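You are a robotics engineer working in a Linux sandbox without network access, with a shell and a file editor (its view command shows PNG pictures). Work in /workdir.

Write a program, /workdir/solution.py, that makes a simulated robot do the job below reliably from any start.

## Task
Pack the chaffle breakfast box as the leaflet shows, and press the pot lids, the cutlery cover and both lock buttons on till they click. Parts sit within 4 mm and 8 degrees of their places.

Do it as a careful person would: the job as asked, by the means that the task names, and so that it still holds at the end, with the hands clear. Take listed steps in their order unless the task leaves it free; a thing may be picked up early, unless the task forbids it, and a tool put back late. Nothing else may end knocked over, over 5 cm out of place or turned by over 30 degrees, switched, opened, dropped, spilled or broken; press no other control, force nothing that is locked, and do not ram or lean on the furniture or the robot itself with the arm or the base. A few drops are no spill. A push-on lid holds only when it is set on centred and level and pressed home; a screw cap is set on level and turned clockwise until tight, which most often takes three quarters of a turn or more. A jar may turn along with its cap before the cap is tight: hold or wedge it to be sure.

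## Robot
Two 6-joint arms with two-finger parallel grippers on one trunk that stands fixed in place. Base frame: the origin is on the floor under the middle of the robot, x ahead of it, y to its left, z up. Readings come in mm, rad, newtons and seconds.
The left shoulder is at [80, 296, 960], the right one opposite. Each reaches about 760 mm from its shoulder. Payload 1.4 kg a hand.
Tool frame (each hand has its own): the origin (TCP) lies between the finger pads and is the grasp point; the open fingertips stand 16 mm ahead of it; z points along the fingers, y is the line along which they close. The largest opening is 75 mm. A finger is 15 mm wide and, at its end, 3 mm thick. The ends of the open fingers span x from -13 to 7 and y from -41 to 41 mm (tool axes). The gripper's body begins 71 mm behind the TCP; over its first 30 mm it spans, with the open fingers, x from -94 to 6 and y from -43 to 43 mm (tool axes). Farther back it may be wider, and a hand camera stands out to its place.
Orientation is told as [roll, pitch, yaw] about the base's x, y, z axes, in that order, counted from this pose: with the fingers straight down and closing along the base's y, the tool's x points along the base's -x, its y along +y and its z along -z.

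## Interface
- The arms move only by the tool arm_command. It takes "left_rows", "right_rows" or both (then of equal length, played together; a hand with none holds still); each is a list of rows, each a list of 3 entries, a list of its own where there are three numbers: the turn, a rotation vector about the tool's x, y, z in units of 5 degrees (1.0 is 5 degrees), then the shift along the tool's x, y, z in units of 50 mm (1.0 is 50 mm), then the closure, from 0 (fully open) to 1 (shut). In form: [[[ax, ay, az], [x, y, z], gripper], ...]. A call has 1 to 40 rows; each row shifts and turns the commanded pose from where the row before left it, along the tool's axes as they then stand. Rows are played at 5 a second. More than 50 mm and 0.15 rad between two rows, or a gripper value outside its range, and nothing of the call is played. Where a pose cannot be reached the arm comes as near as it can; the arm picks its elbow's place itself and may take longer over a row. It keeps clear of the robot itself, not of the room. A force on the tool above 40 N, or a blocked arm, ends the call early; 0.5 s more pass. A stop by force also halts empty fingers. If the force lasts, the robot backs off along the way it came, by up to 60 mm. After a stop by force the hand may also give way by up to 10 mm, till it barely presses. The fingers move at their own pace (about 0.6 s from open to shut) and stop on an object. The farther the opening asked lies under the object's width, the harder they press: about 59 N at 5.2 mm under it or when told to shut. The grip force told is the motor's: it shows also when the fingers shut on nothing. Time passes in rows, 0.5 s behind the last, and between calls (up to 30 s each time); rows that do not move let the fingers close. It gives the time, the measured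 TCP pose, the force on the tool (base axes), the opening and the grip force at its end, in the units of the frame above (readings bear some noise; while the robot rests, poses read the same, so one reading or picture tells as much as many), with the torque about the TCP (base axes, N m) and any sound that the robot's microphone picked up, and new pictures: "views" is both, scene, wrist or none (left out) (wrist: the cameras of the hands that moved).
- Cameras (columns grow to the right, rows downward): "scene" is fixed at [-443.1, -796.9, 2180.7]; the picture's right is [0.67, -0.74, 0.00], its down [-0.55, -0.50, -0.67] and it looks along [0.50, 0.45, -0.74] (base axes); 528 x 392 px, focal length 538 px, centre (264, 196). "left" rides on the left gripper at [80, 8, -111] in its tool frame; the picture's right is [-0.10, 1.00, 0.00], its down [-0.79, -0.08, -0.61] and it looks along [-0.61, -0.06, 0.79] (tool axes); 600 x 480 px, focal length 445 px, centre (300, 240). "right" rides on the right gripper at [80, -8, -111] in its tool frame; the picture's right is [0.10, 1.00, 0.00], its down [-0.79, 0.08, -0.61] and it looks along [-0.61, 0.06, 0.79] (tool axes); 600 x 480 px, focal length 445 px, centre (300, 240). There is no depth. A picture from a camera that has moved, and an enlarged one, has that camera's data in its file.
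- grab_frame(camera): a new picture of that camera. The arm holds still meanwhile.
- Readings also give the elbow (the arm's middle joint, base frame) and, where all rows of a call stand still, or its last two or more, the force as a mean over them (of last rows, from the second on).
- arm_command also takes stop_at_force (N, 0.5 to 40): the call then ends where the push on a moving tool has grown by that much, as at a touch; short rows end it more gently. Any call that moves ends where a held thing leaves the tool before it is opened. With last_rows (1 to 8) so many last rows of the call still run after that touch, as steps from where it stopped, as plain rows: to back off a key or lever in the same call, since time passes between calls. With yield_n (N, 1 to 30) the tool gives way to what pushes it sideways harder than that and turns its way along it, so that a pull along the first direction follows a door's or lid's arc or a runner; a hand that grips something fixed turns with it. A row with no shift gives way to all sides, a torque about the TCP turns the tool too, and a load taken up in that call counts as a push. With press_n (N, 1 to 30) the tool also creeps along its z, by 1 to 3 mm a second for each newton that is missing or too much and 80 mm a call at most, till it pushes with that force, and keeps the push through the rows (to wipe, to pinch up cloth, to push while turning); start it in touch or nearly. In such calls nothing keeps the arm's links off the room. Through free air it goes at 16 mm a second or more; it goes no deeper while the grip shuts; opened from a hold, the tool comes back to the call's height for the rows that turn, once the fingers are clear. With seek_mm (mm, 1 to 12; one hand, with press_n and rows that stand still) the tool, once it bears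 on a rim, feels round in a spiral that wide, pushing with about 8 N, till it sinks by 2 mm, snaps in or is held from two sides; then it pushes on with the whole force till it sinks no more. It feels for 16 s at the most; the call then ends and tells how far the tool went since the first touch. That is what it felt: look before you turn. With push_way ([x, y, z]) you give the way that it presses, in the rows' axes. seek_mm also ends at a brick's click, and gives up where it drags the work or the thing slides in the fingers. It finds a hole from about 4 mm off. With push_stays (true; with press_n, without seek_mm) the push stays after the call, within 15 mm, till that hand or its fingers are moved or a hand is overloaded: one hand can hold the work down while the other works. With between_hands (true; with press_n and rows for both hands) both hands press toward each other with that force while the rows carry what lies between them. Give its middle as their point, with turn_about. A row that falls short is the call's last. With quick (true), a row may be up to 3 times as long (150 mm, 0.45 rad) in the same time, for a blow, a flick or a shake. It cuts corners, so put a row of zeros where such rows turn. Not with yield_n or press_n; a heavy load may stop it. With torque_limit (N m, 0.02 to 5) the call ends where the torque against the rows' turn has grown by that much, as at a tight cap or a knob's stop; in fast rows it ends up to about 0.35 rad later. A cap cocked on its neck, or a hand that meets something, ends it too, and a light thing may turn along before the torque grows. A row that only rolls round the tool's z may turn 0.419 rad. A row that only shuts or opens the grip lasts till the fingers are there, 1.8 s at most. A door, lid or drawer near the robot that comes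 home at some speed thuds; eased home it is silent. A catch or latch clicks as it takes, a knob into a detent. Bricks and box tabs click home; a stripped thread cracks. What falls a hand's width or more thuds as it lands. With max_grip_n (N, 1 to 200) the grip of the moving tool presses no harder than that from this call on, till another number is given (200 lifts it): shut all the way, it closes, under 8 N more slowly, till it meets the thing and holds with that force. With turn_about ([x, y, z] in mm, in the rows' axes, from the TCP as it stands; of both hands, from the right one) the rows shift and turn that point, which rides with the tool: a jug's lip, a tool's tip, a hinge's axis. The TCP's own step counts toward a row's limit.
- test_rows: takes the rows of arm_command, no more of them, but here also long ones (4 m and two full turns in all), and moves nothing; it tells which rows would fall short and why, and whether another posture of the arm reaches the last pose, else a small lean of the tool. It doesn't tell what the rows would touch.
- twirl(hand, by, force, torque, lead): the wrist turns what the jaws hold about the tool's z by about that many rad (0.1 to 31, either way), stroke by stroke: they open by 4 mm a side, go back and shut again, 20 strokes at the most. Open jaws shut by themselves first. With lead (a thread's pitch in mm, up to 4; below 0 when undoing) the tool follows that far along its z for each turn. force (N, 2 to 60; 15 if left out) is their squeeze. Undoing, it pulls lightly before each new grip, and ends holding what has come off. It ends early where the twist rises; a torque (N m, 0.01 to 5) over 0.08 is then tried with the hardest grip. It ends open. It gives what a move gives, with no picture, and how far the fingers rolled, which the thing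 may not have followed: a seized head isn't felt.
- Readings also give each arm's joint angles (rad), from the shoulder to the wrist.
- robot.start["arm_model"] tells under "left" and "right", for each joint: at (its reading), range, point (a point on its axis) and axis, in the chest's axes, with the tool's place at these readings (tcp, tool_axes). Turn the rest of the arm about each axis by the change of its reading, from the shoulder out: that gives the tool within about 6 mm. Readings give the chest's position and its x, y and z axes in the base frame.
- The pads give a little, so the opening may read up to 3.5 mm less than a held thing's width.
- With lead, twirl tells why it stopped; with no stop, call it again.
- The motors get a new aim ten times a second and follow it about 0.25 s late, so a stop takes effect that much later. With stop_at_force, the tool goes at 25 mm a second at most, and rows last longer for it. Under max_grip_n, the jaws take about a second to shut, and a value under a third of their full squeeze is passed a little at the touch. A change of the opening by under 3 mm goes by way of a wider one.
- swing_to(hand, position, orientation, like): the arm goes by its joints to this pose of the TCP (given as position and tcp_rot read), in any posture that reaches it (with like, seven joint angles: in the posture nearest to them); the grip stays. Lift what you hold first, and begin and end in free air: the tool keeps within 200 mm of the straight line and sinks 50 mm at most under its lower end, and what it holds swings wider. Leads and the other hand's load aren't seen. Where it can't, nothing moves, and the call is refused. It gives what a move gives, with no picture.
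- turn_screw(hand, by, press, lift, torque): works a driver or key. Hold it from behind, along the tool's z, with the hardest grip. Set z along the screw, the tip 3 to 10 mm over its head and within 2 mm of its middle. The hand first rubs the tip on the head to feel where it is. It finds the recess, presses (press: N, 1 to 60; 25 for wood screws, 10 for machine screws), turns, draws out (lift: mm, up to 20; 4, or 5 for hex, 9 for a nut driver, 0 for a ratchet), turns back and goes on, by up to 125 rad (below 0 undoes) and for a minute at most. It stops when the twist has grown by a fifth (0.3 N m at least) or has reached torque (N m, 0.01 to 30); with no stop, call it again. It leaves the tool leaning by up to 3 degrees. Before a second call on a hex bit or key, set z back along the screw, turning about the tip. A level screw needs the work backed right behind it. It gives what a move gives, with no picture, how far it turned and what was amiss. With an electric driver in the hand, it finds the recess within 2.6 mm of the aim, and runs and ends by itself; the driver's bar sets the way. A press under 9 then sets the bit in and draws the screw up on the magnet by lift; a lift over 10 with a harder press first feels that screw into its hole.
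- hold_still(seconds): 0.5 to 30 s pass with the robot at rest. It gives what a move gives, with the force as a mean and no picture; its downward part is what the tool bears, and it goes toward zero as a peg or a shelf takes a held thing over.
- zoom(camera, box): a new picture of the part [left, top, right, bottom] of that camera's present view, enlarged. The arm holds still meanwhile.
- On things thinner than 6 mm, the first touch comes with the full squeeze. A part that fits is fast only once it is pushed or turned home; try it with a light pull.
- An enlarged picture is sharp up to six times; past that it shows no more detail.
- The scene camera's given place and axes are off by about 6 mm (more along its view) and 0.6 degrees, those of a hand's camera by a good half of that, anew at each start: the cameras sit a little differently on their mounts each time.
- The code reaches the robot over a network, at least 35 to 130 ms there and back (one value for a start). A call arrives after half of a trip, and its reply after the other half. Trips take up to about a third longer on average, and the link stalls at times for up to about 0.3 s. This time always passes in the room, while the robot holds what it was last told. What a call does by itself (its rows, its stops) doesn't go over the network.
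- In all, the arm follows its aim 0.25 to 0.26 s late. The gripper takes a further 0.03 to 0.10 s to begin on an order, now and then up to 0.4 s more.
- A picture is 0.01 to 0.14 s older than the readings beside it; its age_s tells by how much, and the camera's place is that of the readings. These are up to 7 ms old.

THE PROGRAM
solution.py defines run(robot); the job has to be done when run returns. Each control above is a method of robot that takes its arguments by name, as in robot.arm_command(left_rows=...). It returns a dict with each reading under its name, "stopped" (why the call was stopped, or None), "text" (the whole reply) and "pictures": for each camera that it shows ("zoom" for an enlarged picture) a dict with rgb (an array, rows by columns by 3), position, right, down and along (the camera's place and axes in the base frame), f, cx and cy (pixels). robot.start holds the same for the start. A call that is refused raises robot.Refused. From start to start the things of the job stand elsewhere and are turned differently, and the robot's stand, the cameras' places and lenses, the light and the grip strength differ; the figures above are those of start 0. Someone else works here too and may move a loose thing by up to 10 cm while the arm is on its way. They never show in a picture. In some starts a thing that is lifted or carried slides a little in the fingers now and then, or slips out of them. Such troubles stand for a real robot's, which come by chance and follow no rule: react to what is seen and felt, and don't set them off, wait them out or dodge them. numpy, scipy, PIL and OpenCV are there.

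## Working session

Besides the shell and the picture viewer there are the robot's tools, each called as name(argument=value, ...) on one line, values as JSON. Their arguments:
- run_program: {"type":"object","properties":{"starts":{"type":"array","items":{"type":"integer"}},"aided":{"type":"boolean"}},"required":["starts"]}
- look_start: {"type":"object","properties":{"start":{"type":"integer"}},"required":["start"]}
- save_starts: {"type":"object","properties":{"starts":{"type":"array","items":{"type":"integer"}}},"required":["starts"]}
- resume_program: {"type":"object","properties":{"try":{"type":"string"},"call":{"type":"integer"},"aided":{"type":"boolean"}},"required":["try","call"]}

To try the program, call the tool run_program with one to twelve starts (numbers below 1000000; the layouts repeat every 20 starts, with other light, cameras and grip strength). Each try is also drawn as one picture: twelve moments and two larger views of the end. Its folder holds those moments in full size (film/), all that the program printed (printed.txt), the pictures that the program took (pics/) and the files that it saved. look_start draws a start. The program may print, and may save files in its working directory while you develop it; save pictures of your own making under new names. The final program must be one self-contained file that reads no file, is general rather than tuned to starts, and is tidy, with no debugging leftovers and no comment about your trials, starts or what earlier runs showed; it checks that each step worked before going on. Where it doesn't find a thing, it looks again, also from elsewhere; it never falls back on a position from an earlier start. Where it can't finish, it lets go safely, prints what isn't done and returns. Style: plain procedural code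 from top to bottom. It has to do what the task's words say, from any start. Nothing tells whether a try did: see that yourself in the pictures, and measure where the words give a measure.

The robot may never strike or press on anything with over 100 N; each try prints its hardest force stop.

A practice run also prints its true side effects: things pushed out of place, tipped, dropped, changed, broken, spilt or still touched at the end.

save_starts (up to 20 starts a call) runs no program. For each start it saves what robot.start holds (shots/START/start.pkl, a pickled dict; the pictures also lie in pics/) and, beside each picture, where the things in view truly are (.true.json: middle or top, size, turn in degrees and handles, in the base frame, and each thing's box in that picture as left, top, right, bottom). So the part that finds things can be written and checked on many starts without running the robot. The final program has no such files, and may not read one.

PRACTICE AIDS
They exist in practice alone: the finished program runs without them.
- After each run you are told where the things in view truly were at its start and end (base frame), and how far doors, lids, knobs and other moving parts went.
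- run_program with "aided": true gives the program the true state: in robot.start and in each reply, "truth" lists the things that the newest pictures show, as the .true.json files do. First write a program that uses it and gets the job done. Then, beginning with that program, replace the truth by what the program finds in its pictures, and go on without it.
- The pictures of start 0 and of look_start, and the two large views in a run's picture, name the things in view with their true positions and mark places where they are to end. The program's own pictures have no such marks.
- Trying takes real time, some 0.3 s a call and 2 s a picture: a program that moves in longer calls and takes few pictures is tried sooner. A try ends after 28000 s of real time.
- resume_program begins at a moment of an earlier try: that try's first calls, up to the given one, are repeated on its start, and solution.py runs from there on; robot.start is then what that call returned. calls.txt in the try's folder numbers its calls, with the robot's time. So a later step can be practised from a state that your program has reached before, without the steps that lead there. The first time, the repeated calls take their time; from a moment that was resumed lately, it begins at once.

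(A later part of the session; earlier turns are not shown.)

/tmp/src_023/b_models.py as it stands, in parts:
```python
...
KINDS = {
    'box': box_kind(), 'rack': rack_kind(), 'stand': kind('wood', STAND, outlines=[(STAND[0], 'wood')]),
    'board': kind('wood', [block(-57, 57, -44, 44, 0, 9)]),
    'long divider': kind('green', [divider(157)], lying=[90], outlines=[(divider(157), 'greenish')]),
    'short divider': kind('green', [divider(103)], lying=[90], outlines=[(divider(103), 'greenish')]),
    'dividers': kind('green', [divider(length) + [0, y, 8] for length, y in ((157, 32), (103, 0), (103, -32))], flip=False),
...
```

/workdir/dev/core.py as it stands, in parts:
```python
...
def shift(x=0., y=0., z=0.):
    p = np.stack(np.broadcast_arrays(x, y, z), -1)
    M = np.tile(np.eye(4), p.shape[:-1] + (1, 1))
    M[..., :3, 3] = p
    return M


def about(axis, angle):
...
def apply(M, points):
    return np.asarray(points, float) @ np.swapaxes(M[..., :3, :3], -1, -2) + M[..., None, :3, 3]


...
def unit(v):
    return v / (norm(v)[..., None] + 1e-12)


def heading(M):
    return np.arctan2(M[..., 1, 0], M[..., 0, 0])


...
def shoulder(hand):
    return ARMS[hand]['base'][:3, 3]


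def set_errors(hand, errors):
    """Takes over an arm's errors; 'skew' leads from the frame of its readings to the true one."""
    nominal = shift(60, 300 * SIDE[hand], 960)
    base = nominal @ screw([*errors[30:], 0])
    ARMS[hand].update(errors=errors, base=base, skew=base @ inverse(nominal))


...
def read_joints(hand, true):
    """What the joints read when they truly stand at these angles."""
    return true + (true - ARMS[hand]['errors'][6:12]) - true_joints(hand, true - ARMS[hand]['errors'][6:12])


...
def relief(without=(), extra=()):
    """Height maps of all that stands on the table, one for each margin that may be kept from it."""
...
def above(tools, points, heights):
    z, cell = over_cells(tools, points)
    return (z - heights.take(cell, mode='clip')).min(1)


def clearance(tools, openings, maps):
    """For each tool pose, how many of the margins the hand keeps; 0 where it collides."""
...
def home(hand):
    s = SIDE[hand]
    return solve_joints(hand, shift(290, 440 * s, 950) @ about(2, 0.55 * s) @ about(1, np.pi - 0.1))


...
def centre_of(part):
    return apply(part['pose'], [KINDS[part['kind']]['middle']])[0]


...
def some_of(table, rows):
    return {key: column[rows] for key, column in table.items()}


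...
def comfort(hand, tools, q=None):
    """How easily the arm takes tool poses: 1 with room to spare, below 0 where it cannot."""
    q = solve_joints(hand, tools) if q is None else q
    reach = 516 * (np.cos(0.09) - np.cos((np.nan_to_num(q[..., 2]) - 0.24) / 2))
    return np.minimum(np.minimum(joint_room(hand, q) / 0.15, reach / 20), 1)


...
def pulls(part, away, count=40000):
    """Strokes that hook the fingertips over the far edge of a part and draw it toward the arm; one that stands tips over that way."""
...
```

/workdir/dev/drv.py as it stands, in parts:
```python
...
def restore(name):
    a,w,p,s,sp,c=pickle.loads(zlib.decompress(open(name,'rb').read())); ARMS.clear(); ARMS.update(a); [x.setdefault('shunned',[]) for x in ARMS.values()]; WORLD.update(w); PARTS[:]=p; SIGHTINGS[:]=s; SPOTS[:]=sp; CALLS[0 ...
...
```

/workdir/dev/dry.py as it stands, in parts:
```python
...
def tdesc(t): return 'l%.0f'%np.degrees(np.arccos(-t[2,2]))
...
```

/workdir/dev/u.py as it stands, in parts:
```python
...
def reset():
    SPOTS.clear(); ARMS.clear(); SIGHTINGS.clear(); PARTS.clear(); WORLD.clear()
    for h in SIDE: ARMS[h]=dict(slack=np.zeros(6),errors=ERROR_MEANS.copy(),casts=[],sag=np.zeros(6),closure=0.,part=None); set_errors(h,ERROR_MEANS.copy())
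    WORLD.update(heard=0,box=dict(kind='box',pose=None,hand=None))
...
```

```bash
cd /workdir; cat src/g_finding.py | sed -n 1,190p; ls runs/029_start59/pics | sed -n 60,100p | tr '\n' ' '
```

```text
# ---------------------------------------------------------------- finding the parts

def centre_of(part):
    return apply(part['pose'], [KINDS[part['kind']]['middle']])[0]


def sees(view, points):
    """Whether points lie in the free part of the picture."""
    X = apply(inverse(view['pose']), points)
    return lookup(view['free'], pixels(view, X) + 1) * (X[..., 2] > 50) * (X[..., 2] < 750)


def votes(views, colour, low, size, z, step):
    """A map of a level at height z: for each cell, the share of the views that show the colour there."""
    share, count = 0, 0.3
    for view in views:
        M = (inverse(view['pose']) @ shift(low[0], low[1], z))[:3, [1, 0, 3]] * [step, step, 1]
        depth = M[2, 0] * np.arange(size[1]) + M[2, 1] * np.arange(size[0])[:, None] + M[2, 2]
        M[:2] = M[:2] * view['f'] + np.outer(view['centre'], M[2])
        seen, shown = (cv2.warpPerspective(image, M, (int(size[1]), int(size[0])), flags=cv2.WARP_INVERSE_MAP)
                       for image in (view['free'][1:-1, 1:-1], colour_map(view, colour)))
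        seen = seen * ((depth > 50) & (depth < 750))
        share, count = share + seen * shown, count + seen
    return (share / count).astype(np.float32)


def seeds(shape, views, low, high, count, flat):
    """For each patch of a part's colour on which the views agree, the poses at which its footprints match it."""
    step, (colour, level) = 3., shape['sign']
    size, rests, best, poses = ((np.array(high) - low) / step).astype(int), shape['rests'][:1 if flat else None], [], []
    for rest in rests:
        corners = apply(rest, shape['hull'])
        share = votes(views, colour, low, size, TABLE + level * corners[:, 2].max() + 3 * (not flat), step)
        half = int(norm(corners[:, :2]).max() / step) + 6
        for yaw in np.arange(0, 1 if len(shape['alike']) == 72 else 180, 10) * DEG:
            foot = cv2.convexHull((apply(about(2, yaw), corners)[:, 1::-1] / step + half).round().astype(np.int32))
            foot = cv2.fillConvexPoly(np.zeros((2 * half + 1,) * 2, np.float32), foot, 1)
            around = cv2.dilate(foot, np.ones((11, 11))) - cv2.dilate(foot, np.ones((3, 3)))
            best.append(cv2.filter2D(share, -1, foot / foot.sum() - around / around.sum(), borderType=cv2.BORDER_CONSTANT))
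            poses.append(about(2, yaw) @ rest)
    points = np.stack(np.indices(size), -1) * step + low
    which = np.reshape(best, (len(rests), -1, *size)).argmax(1) + np.arange(0, len(best), len(best) // len(rests))[:, None, None]
    best, found = np.max(best, 0) * WORLD['table'][cells(points)], []
    while len(found) < count and best.max() > 0.12:
        i = np.unravel_index(best.argmax(), size)
        found.append(shift(*points[i], TABLE) @ np.array(poses)[which[:, i[0], i[1]]])
        best[norm(points - points[i]) < 0.2 * shape['size'][0] + 14] = 0
    return found


def best_views(views, point, count=5):
    """The nearest views that show a point."""
    around = point + 12 * directions(-1, 1)
    shown = [v for v in views if sees(v, around).mean() > 0.6]
    return sorted(shown, key=lambda v: norm(v['pose'][:3, 3] - point))[:count]


def in_front(view, point, others):
    """The solids of the parts that may hide a point."""
    eye = view['pose'][:3, 3]
    return solids_of([p for p in others if norm((centre_of(p) - eye)[:2]) < norm((point - eye)[:2]) and centre_of(p)[2] > TABLE + 13])


def near(point, others, distance=260):
    return [p for p in others if norm(centre_of(p) - point) < distance]


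def at_rest(shape, pose):
    """The nearest pose in which the part rests on the table."""
    poses = (pose @ shape['alike'])[:, None] @ inverse(shape['rests'])
    i, k = np.unravel_index((poses[..., 2, 2] - 1e-6 * np.arange(len(poses))[:, None]).argmax(), poses.shape[:2])
    x, y, _ = apply(pose, [shape['middle']])[0]
    rest = about(2, heading(poses[i, k])) @ shape['rests'][k]
    return shift(x, y, TABLE) @ shift(*-apply(rest, [shape['middle']])[0] * [1, 1, 0]) @ rest


def prior_at(pose, point, frame, *sigmas):
    """A prior for a pose, with spreads along the axes of a frame and turns about a point of the part."""
    axes = frame.copy()
    axes[:3, 3] = apply(pose, [point])[0]
    change = adjoint(inverse(axes) @ pose)
    return change.T @ weights(*sigmas) @ change


def dropped(shape, pose, others):
    """Where a part comes to rest on the table or on the low things that may bear it, and whether they do."""
    rest = at_rest(shape, pose)
    middle, body = apply(rest, [shape['middle']])[0], apply(rest, shape['cloud'])
    body = np.vstack([body, (body + middle) / 2 * [1, 1, 0] + [0, 0, TABLE]]) if body[:, 2].max() > TABLE + 30 else body
    ground = np.full(len(body), TABLE)
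    for other in others:
        if other['kind'] in BEARERS:
            base, local = KINDS[other['kind']]['solids'][0][1].max(0), apply(inverse(other['pose']), body)
            ground = np.where((abs(local[:, :2]) < base[:2]).all(1), other['pose'][2, 3] + base[2], ground)
    if ground.max() < TABLE + 2:
        return rest, False
    along, tilts = about(2, heading(rest)), np.arange(-16, 17, 2) * DEG
    across = tilts if body[:, 2].max() < TABLE + 15 else np.zeros(1)
    leans = (along @ about(0, across)[:, None] @ about(1, tilts) @ inverse(along)).reshape(-1, 4, 4)
    heights = (ground - apply(leans, body - middle)[..., 2]).max(1)
    return shift(*middle[:2], heights.min()) @ leans[heights.argmin()] @ shift(*-middle) @ rest, True


def fit_flat(shape, pose, views, others, give=0.3):
    prior = prior_at(pose, shape['middle'], np.eye(4), 8, 8, give, give, give, 8)
    return track(shape, pose, views, prior, (8, 6, 4, 3, 2, 2), solids_of(others))


def fit_loose(shape, pose, views, others):
    """Tracks a part that lies about, as resting on what is under it unless the pictures speak against that."""
    free = track(shape, pose, views, prior_at(pose, shape['middle'], np.eye(4), 8, 8, 4, 5, 5, 8), (7, 5, 4, 3, 2, 2), solids_of(others))
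    middle = apply(free[0], [shape['middle']])[0]
    sight = np.mean([unit(view['pose'][:3, 3] - middle) for view in views], 0)
    rest = free[0]
    for _ in range(2):
        rest, borne = dropped(shape, rest, others)
        rest = shift(*(middle + sight / sight[2] * (apply(rest, [shape['middle']])[0, 2] - middle[2]) - apply(rest, [shape['middle']])[0])) @ rest
    resting = fit_flat(shape, rest, views, others, 2.5 if borne else 0.3)
    sunk = apply(free[0], shape['hull'])[:, 2].min() < TABLE - 2
    return resting if sunk or resting[2] > free[2] - 0.1 else free


def fit_at(shape, seed, views, others, flat):
    """The best fit of a part near a pose, and a mark up to 1 for how well it agrees with the views."""
    middle = apply(seed, [shape['middle']])[0]
    views, others = best_views(views, middle), near(middle, others)
    if not views:
        return None, 0.
    maps = [hunting_maps(view, shape, in_front(view, middle, others)) for view in views]
    size = shape['size'][0]
    n = 300 if size > 50 else 60
    x, y = middle[:2, None] + RANDOM.normal(size=(2, n)) * (3 + 0.02 * size)
    lift = RANDOM.uniform(-12, 10, n).clip(0) * (not flat)
    yaw = RANDOM.normal(size=n) * RANDOM.choice([0.05, 0.15, 0.8], n) + RANDOM.choice([0, np.pi], n)
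    poses = shift(x, y, middle[2] + lift) @ about(2, yaw) @ shift(*-middle) @ seed
    spread = adjoint(shift(*shape['middle'])) * [2 + 0.04 * size, 2.5, 2.5, 0.07, 0.05, 0.06]
    poses, scores = hunt(shape, poses, views, maps, spread[:, [0, 1, 5]] if flat else spread, rounds=4, keep=6 if size > 50 else 3)
    if scores[0] < 0.12 * len(views):
        return None, 0.
    tries = [poses[0]] + ([poses[0] @ about(2, np.pi)] if len(shape['alike']) == 1 else [])
    fits = [(fit_flat if flat else fit_loose)(shape, pose, views, others) for pose in tries]
    pose, _, support, count, _ = max(fits, key=lambda fit: fit[2])
    filled = sum(overlap(view, m, shape, pose[None])[0] for view, m in zip(views, maps)) / (len(views) + 0.3)
    return pose, (support * count / (count + 10) + filled / 0.7) / 2


def clashes(shape, pose, others):
    """Whether a part at this pose would be inside another."""
    core = apply(pose, shape['middle'] + 0.5 * (shape['cloud'] - shape['middle']))
    return any(((core @ planes[:, :3].T + planes[:, 3]).max(1) < 1.5).mean() > 0.3 for planes, _ in solids_of(others))


def find(name, views, low, high, wanted=1, flat=False):
    """The poses of up to so many parts of a kind that are not yet known, the surest first."""
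    shape, others, fits, found = KINDS[name], standing(), [], []
    for seed in seeds(shape, views, low, high, 2 * wanted + 5, flat):
        sure = [part for part, mark in fits if mark > 0.62]
        if len(sure) < wanted and not clashes(shape, shift(z=9 * (not flat)) @ seed[0], others + sure):
            pose, mark = max((fit_at(shape, pose, views, others + sure, flat) for pose in seed), key=lambda fit: fit[1])
            if mark > 0.4 and not clashes(shape, pose, others + sure):
                fits.append((dict(kind=name, pose=pose), mark))
    for part, mark in sorted(fits, key=lambda fit: -fit[1]):
        if len(found) < wanted and not clashes(shape, part['pose'], found):
            found.append(part)
    return [part['pose'] for part in found]


def recalibrate(views, things):
    """Adds the sightings of things that stand flat on the table to the calibration."""
    first = len(SPOTS)
    SPOTS.extend(thing['pose'] for thing in things)
    for view in views:
        fits = {}
        for k, thing in enumerate(things):
            if sees(view, apply(thing['pose'], KINDS[thing['kind']]['hull'])).mean() > 0.45:
                others = [p for p in near(centre_of(thing), standing([thing]), 200)]
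                fit = track(KINDS[thing['kind']], thing['pose'], alone(view), weights(3, 3, 3, 0.6, 0.6, 1.5), (7, 4, 3, 2), solids_of(others))
                if fit[2] > 0.6 and fit[3] > 20:
                    fits[first + k] = fit
        note_sightings(view, fits)
    calibrate(5)
    for thing, pose in zip(things, SPOTS[first:]):
        thing['pose'] = pose
    for view in views:
        pose_view(view)


def patches(mask, opened=1, closed=1):
077_left.png 079_left.json 079_left.png 081_left.json 081_left.png 084_left.json 084_left.png 086_left.json 086_left.png 090_left.json 090_left.png 092_left.json 092_left.png 094_left.json 094_left.png 096_left.json 096_left.png 099_left.json 099_left.png 101_left.json 101_left.png 103_left.json 103_left.png 105_left.json 105_left.png 108_right.json 108_right.png 110_right.json 110_right.png 112_right.json 112_right.png 114_right.json 114_right.png 117_right.json 117_right.png 119_right.json 119_right.png 122_right.json 122_right.png 125_right.json 125_right.png 
```

```bash
cd /workdir; cat > /tmp/k13.py <<'EOF'
import sys; sys.path.insert(0,'/workdir/dev')
from dry import *
import glob,drv
reset(); drv.restore('ck/46_449.2.ck'); W['t']=0
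for h,a in ARMS.items(): set_errors(h,a['errors']); a.update(q=read_joints(h,home(h)),sag=np.zeros(6),opening=75.); a['aim']=a['q'].copy()
p=max((p for p in PARTS if p['kind']=='chaffle'),key=lambda p:centre_of(p)[0])
p0=p['pose'].copy(); sg=np.sign(p['pose'][:2,1]@(centre_of(p)-shoulder('left'))[:2]); w=6.4
p['pose']=p0@shift(0,-sg*w,0)@about(0,sg*np.pi/2)@shift(0,sg*w,0)
away=unit((centre_of(p)-shoulder('left'))[:2])
S=core.pulls(p,away,200000); T=S['tool']
ok=np.isfinite(S['mark']); print(ok.sum())
c=comfort('left',T); ok&=c>0.1; print(ok.sum())
ok&=comfort('left',shift(z=25)@T)>0.1; print(ok.sum())
S=some_of(S,ok); T=S['tool']; m=relief()
cl=clearance(T,np.zeros(len(T)),m); print(np.bincount(cl))
b=above(T,BODY_CLOUD,m[3]); bt=(T[:,2,3]+(T[:,2,:3]@BODY_CLOUD.T).min(1))-TABLE
lean=np.degrees(np.arccos(-T[:,2,2])); yaw=np.degrees(np.arctan2(T[:,1,2],T[:,0,2]))
for k in np.argsort(-b)[:12]: print('%.1f %.1f lean %.0f yaw %.0f'%(b[k],bt[k],lean[k],yaw[k]),drv.tdesc(T[k]),T[k,:3,0].round(1),cl[k],apply(T[k],[[0,0,16]])[0].round())
st=[q for q in PARTS if q['kind']=='stand'][0]; print(st['pose'][:3,3],heading(st['pose'])/DEG,KINDS['stand']['size'],centre_of(p))
EOF
python3 /tmp/k13.py; grep -n "^STAND" -A3 src/b_models.py | cut -c1-200
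```

```text
200000
22265
22264
[15842     0    32  1776  4082   532]
33.5 33.5 lean 52 yaw -26 lean52 roll52 [0.5 0.9 0. ] 3 [776. 146. 757.]
32.9 32.9 lean 53 yaw -19 lean53 roll53 [ 0.3  0.9 -0. ] 3 [772. 131. 756.]
31.6 31.6 lean 57 yaw 4 lean57 roll50 [-0.1 -0.9 -0.3] 4 [781. 164. 760.]
31.6 31.6 lean 54 yaw -39 lean54 roll54 [ 0.6  0.8 -0. ] 3 [772. 130. 756.]
31.6 31.6 lean 54 yaw -28 lean54 roll54 [ 0.4  0.9 -0.1] 3 [775. 128. 757.]
31.4 31.4 lean 56 yaw 0 lean56 roll53 [-0.1 -1.  -0.2] 4 [775. 139. 760.]
31.4 31.4 lean 54 yaw -24 lean54 roll54 [ 0.4  0.9 -0.1] 3 [774. 129. 757.]
31.3 31.3 lean 54 yaw -22 lean54 roll54 [ 0.3  0.9 -0.1] 3 [774. 131. 757.]
31.3 31.3 lean 56 yaw 3 lean56 roll54 [-0.1 -1.  -0.2] 4 [778. 149. 759.]
31.2 31.2 lean 54 yaw -21 lean54 roll54 [ 0.3  0.9 -0. ] 3 [778. 150. 757.]
31.1 31.1 lean 55 yaw -27 lean55 roll54 [ 0.4  0.9 -0. ] 3 [774. 130. 757.]
31.1 31.1 lean 55 yaw -27 lean55 roll54 [ 0.4  0.9 -0.1] 3 [778. 143. 757.]
[605.19 241.5  739.54] -60.15201286872231 [120.  96.  24.] [745.31 151.41 746.31]
108:STAND = [block(-60, 60, -48, 48, 0, 8)] + [rib for y in (-32, 0, 32) for rib in slot(0, y, 83, 4, 4, 24, 8)]
109-IN_STAND = [('long divider', shift(0, 32, 8)), ('short divider', shift(0, 0, 8)), ('short divider', shift(0, -32, 8))]
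110-KINDS = {
111-    'box': box_kind(), 'rack': rack_kind(), 'stand': kind('wood', STAND, outlines=[(STAND[0], 'wood')]),
```

```bash
cd /workdir; wc -l src/*; cat solution.py; ls runs | tail -30
```

```text
   145 src/a_geometry.py
   126 src/b_models.py
   234 src/c_arm.py
   218 src/d_space.py
   346 src/e_vision.py
   141 src/f_looking.py
   213 src/g_finding.py
   334 src/h_grips.py
   280 src/i_observing.py
   482 src/j_handling.py
   334 src/k_job.py
  2853 total
import sys; sys.path.insert(0,'/workdir/dev'); import drv
def run(robot):
    s=int(drv.START)
    if s>50: drv.core.LEAST[0]=-4
    if s%20==19: drv.far(robot,least=640)
    else: drv.far2(robot)
022_start33
022_start36
022_start38
023_start20
023_start21
023_start22
023_start24
023_start25
023_start26
023_start28
024_start25
025_start25
026_start25
027_start32
027_start37
027_start39
027_start41
027_start43
027_start46
027_start48
028_start32
028_start39
028_start45
028_start46
029_start32
029_start39
029_start46
029_start52
029_start59
029_start66
```

```bash
cd /workdir; cat dev/drv.py; cat dev/solution_dev.py; cat dev/ed.py; cat dev/lg.py
```

```text
"""development driver: logging, checkpoints, debug pictures"""
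import sys; sys.path.insert(0,'/workdir/dev')
from u import *
import resource, core, u, functools, traceback, glob, zlib, json, re
START=os.getcwd().split('start')[-1]; CALLS=[0]; DEPTH=[0]
def L(*a):
    with open('log.txt','a') as f: print('%6.1f c%d p%d'%(WORLD.get('t') or 0,CALLS[0],len(u.LOG)),' '*DEPTH[0]+' '.join(x if isinstance(x,str) else '%.2f'%x if isinstance(x,float) else str(x) for x in a),file=f)
class Counting:
    def __init__(s,r): s.r=r; s.start=r.start; s.Refused=r.Refused
    def __getattr__(s,n):
        f=getattr(s.r,n)
        def g(**k):
            CALLS[0]+=1
            try: r=f(**k)
            except s.Refused as e: L('REFUSED',n,str(e)[:300]); raise
            tx=r.get('text','')
            extra=[l for l in tx.split('\n') if l.strip() and not re.match(r'(stops so far|t:|left_|right_|\w+ joints allow|chest|picture|truth|\s*(left|right|zoom|scene):)',l)]
            if extra and n not in('grab_frame','zoom','swing_to'): L('TEXT',' | '.join(extra)[:400], *(['q']+[str(r[h+'_joint angles']) for h in SIDE if h+'_rows' in k] if 'reach' in tx else []))
            if 'truth' in r and r['truth']: WORLD['truth']=r['truth']
            return r
        return g
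def wrap(name,pre=None,post=None):
    f=getattr(core,name)
    @functools.wraps(f)
    def g(*a,**k):
        if pre: L(name,*pre(*a,**k)); DEPTH[0]+=1
        try: r=f(*a,**k)
        finally: DEPTH[0]-=bool(pre)
        if post:
            o=post(r,*a,**k)
            if o is not None: L(name+' ->',*o)
        return r
    setattr(core,name,g)
def sd(M): v=unscrew(M); return str(np.r_[v[:3],v[3:]/DEG].round(1))
def tdesc(t): return 'lean%.0f roll%.0f'%(np.degrees(np.arccos(-t[2,2])),np.degrees(np.arcsin(abs(t[2,1]))))
def snap(views,parts,tag):
    ims=[draw(v,[(KINDS[p['kind']],p['pose'],(255,0,255) if k==len(parts)-1 else (0,255,255)) for k,p in enumerate(parts)]) for v in views]
    os.makedirs('dbg',exist_ok=True)
    for v,im in zip(views,ims): cv2.imwrite('dbg/%03d.jpg'%v.get('n',0),im[...,::-1],[cv2.IMWRITE_JPEG_QUALITY,88])
def true_rel(part):
    T=WORLD.get('truth') or []; b=[t for t in T if t['name']=='breakfast box']; box=WORLD['box']['pose']
    c=[t for t in T if NAMES.get(t['name'],t['name'])==part['kind']]
    if not b or not c: return ''
    B=shift(*b[0]['centre'][:2],740)@about(2,b[0]['yaw']*DEG); mine=apply(inverse(box),[centre_of(part)])[0]
    e=min((apply(inverse(B),[t['centre']])[0]-mine for t in c),key=norm); return 'truth-mine '+str(e.round(1))
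def hooks():
    record()
    oo=core.observe
    def observe(views,things):
        core.update_held(); b=[p['pose'].copy() for p,_ in things]; r=oo(views,things)
        L('observe',*['%s s%.2f d%s'%(p['kind'],s,sd(inverse(B)@p['pose'])) for (p,_),s,B in zip(things,r[1],b)],'warp',*[sd(inverse(tool_pose(v['hand']))@r[0][v['hand']]@tool_pose(v['hand'])) for v in views[-1:]],true_rel(things[-1][0]))
        snap(views,[p for p,_ in things],'o'); return r
    core.observe=observe
    sh=core.find_in_hand
    def still_held(part,views,*a):
        g=part['grasp'].copy(); r=sh(part,views,*a); core.update_held(); snap(views,[part],'h')
        if not r or abs(g-part['grasp']).max()>0: L('in_hand',r,'slid',sd(part['grasp']@inverse(g)))
        return r
    core.find_in_hand=still_held
    wrap('grab',lambda h,p,g:(h,p['kind'],centre_of(p).round(),'mark',float(g['mark'][0]),'which',g['which'][0],'span %.0f'%g['span'][0],'' if g['sound'][0] else 'UNSOUND',tdesc(p['pose']@g['tool'][0]),'at',g['grip'][0][:3,3].round(),'slant',str((unscrew(g['tool'][0]@inverse(g['grip'][0]))[3:]/DEG).round())),lambda r,h,p,g:('opening',ARMS[h]['opening']))
    wrap('set_down',lambda p,t,w,b=None:(p['hand'],p['kind'],t['poses'](w)[0][:3,3].round(),'drop',float(t['drop'](w)[0]),tdesc(t['poses'](w)[0]@inverse(p['grasp']))))
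    wrap('hand_over',lambda p,plan:(p['hand'],p['kind'],plan['pose'][:3,3].round(),plan['taken']['grip'][0][:3,3].round(),'mark',float(plan['mark'])))
    wrap('look_for',lambda p:(p['kind'],),lambda r,p:(centre_of(p).round(),p['pose'][2,:3].round(2)))
    wrap('find_box',lambda:(),lambda r:(WORLD['box']['pose'][:3,3].round(),))
    wrap('recover',lambda t:SETBACKS.__setitem__(0,SETBACKS[0]+1) or ('!!!',str(t) if isinstance(t,Setback) else ''.join(traceback.format_exception(t))[-900:],[a['opening'] for a in ARMS.values()]))
    wrap('press_home',lambda p:(p['kind'],),lambda r,p:(r,)); wrap('find_anyhow',None,lambda r,n,*a:(n,[(p[:3,3].round(),p[2,:3].round(2)) for p in r]))
    wrap('let_go',None,lambda r,h,s:(ARMS[h]['opening'],) if s==3 else None)
    ol=core.look_from
    def look_from(*a):
        if WORLD['t']>LIMIT[0]: raise TimeUp()
        return ol(*a)
    core.look_from=look_from
    wrap('lower',None,lambda r,h,g,hs,*a:(np.round(hs,1),'left',float(r),'F',ARMS[h]['force'].round(),'xy',(tool_pose(h)-g)[:2,3].round(1)))
    wrap('settle',None,lambda r,h,g,tol=0.7,*a,**k:(r.round(1),) if norm(r)>tol*1.4 else None)
    wrap('drag',lambda h,t,l,p:(l['kind'],sd(inverse(l['pose'])@p),tdesc(t)),lambda r,h,t,l,p:(centre_of(l).round(),)); wrap('press',lambda h,g,p,n:(h,),lambda r,h,g,p,n:(WORLD['heard']-n,(apply(tool_pose(h),[p])-apply(g,[p]))[0].round(1)))
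    wrap('find_again',None,lambda r,p,v,*a:(p['kind'],r,centre_of(p).round(),float(heading(p['pose'])/DEG)))
    os_=core.send
    def send(hand,*a,**k):
        q0=ARMS[hand]['q'].copy(); a0=ARMS[hand]['aim'].copy(); r=os_(hand,*a,**k)
        with open('sends.pkl','ab') as f: pickle.dump((hand,q0,a0,ARMS[hand]['aim'],ARMS[hand]['q'],ARMS[hand]['force'],sys._getframe(1).f_code.co_name,sys._getframe(2).f_code.co_name,ARMS[hand]['part'] and ARMS[hand]['part']['kind']),f)
        return r
    core.send=send
    wrap('tip_in',lambda h,p,P,g,m:(),lambda r,h,p,P,g,m:(None,) if r is None else (tdesc(r[0]),r[1][:3,3].round(),'opening',ARMS[h]['opening'],(tool_pose(h)-r[0])[:3,3].round(1)))
    wrap('refit_riders',None,lambda r,p,v:[(x['lost'],round(float(unscrew(inverse(p['pose'])@x['pose'])[3]/DEG))) for x in riders(p) if not x.get('done')])
    wrap('draw_near',lambda p:(p['kind'],centre_of(p).round(),p['pose'][2,:3].round(1),round(float(heading(p['pose'])/DEG))),lambda r,p:(centre_of(p).round(),p['pose'][2,:3].round(1),round(float(heading(p['pose'])/DEG))))
    wrap('slide',None,lambda r,h,g,*a,**k:(tdesc(g),'yaw %.0f'%np.degrees(np.arctan2(g[1,2],g[0,2])),apply(g,[[0,0,16]])[0].round(),(tool_pose(h)-g)[:3,3].round(1),ARMS[h]['force'].round()) if sys._getframe(2).f_code.co_name in('draw_near','tip_in') else None)
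    wrap('way_down',None,lambda r,*a:(float(top_mark(r)),))
    wrap('box_goal',None,lambda r:(WORLD['box']['pose'][:2,3].round(),r[0][:2,3].round(),[p['kind'] for p in r[1]]))
    wrap('seat_error',None,lambda r,p,s:(p['kind'],r[0].round(1),float(r[1])))
def checkpoint(step):
    WORLD['step']=step; core.read(WORLD['robot'].hold_still(seconds=0.5))
    b=zlib.compress(pickle.dumps((ARMS,{k:v for k,v in WORLD.items() if k!='robot'},PARTS,SIGHTINGS,SPOTS,CALLS[0])),1)
    open('/workdir/ck/%s_%.1f.ck'%(START,WORLD['t']),'wb').write(b); L('=== CHECKPOINT step',step,'call',CALLS[0],'cpu %.0f'%time.process_time(),'rss',resource.getrusage(0).ru_maxrss//1024,time.strftime('%H:%M'))
def restore(name):
    a,w,p,s,sp,c=pickle.loads(zlib.decompress(open(name,'rb').read())); ARMS.clear(); ARMS.update(a); [x.setdefault('shunned',[]) for x in ARMS.values()]; WORLD.update(w); PARTS[:]=p; SIGHTINGS[:]=s; SPOTS[:]=sp; CALLS[0]=c
def setup(robot):
    hooks(); robot=Counting(robot); t=robot.start['t']
    if t>1:
        restore(min(glob.glob('/workdir/ck/%s_*.ck'%START),key=lambda f:abs(float(f.split('_')[-1][:-3])-t))); WORLD['robot']=robot; core.read(robot.start)
    return robot
class TimeUp(Exception): pass
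def prepare(robot):
    robot=setup(robot); core.print=lambda *a:None
    if robot.start['t']<1:
        core.begin(robot); WORLD['tag']='cal'; core.make_ready(); WORLD['tag']='work'; checkpoint(0)
        d='/workdir/states/start%d'%(int(START)%20); os.makedirs(d,exist_ok=True); save_state(d+'/state.pkl')
def main(robot,steps=range(20),limit=1400):
    k=-1; failed=[]; LIMIT[0]=limit
    try:
        prepare(robot)
        for k in [k for k in steps if k>=WORLD['step']]:
            L('##### STEP',k,STEPS[k][0])
            try: core.persist(core.do_step,*STEPS[k],tries=TRIES[0])
            except TROUBLES as e:
                L('GIVING UP STEP',k,str(e)); failed.append((k,str(e))); core.make_safe()
                if k in(0,10,11,14): break
                bad=[p for p in PARTS if p['kind']==STEPS[k][0] and not p.get('done')]
                bad=max(bad,key=lambda p:(p['pose'] is None,bool(p.get('lost')),p['pose'] is not None and norm(centre_of(p)-shoulder('left')))); bad.update(done=True,lost=False)
                if bad['pose'] is None: PARTS[:]=[p for p in PARTS if p is not bad]
            checkpoint(k+1)
        core.make_safe(); print('ended, setbacks',SETBACKS[0],'failed',failed)
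    except TimeUp: L('TIME UP',k); print('time up at',k,failed)
    except Exception: L(traceback.format_exc()[-1500:]); print('FAILED',k)
TRIES=[6]; SETBACKS=[0]; LIMIT=[1e9]

def far(robot,kinds=('chaffle','ice pack'),least=660,seed=None):
    """pick the farthest parts and park them"""
    try:
        if robot: prepare(robot)
        if seed is not None: core.RANDOM.bit_generator.state=np.random.default_rng(seed).bit_generator.state
        LIMIT[0]=WORLD['t']+400; res=[]
        for p in list(PARTS):
            d=min(norm((centre_of(p)-shoulder(h))[:2]) for h in SIDE)
            if p['kind'] in kinds and d>least and not p.get('done'):
                L('##### FAR',p['kind'],d); n=SETBACKS[0]
                try: core.persist(core.deliver,p,lambda maps:core.parking(p,maps,list(SIDE)),tries=3); res.append((p['kind'],round(d),'ok',SETBACKS[0]-n))
                except TROUBLES as e: L('GIVING UP',str(e)); res.append((p['kind'],round(d),str(e))); core.make_safe(); p['lost']=False
        print(res)
    except TimeUp: print('time up')
    except Exception: L(traceback.format_exc()[-1500:]); print('FAILED')

def strokes(robot):
    """try strokes on the flat chaffle and the ice pack"""
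    try:
        prepare(robot); LIMIT[0]=WORLD['t']+400
        flat=[p for p in PARTS if p['kind']=='chaffle' and p['pose'][2,2]<0.5]; st=[p for p in PARTS if p['kind']=='chaffle' and p['pose'][2,2]>0.5]
        st.sort(key=lambda p:-min(norm((centre_of(p)-shoulder(h))[:2]) for h in SIDE))
        for p in flat[:1]+st[:1]+[p for p in PARTS if p['kind']=='ice pack']:
            for c in (0,2):
                core.CROSSWISE[0]=c; L('##### FAR stroke',c)
                try: core.draw_near(p)
                except TROUBLES as e: L('!!!',str(e)); core.recover(e)
    except TimeUp: print('time up')
    except Exception: L(traceback.format_exc()[-1500:]); print('FAILED')
def far2(robot,steps=(0,1,2)):
    try:
        prepare(robot)
        for k in [k for k in steps if k>=WORLD['step']]:
            L('##### STEP',k,STEPS[k][0]); core.persist(core.do_step,*STEPS[k],tries=5); checkpoint(k+1)
    except Exception: L(traceback.format_exc()[-1500:]); print('FAILED'); return
    far(None)
import sys; sys.path.insert(0,'/workdir/dev'); import drv
def run(robot): drv.main(robot)
import re
def sub(f,a,b,n=1):
    p='/workdir/src/'+f+('' if f.endswith('.py') else '.py'); s=open(p).read()
    assert s.count(a)>=1,(f,a[:60]); assert n==0 or s.count(a)==n,(f,a[:60],s.count(a))
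    open(p,'w').write(s.replace(a,b))
def put(f,name,text):
    """replace a top-level function (text may hold several, or be empty)"""
    p='/workdir/src/'+f+('' if f.endswith('.py') else '.py'); s=open(p).read()
    m=re.search(r'^def %s\(.*?(?=^\S|\Z)'%name,s,re.S|re.M) if False else re.search(r'^def %s\([^\n]*\n(?:(?:[ \t][^\n]*)?\n)*'%name,s+'\n',re.M)
    assert m,(f,name)
    tail=s[m.end():]; new=s[:m.start()]+(text.strip('\n')+'\n\n\n' if text.strip() else '')+tail
    open(p,'w').write(new.rstrip('\n')+'\n')
import sys,re
d,a,b=sys.argv[1],int(sys.argv[2]),int(sys.argv[3]) if len(sys.argv)>3 else int(sys.argv[2])
on=a<0
for l in open('/workdir/runs/%s/log.txt'%d):
    m=re.search(r'##### STEP (\d+)',l)
    if m: on=a<=int(m[1])<=b
    if on and 'way_down' not in l: print(re.sub(r' +',' ',l.rstrip()).replace('[ ','[').replace(' ]',']').replace('-0. ','0 ').replace('0. ','0 ').replace('0.]','0]')[:int(sys.argv[4]) if len(sys.argv)>4 else 230])
```

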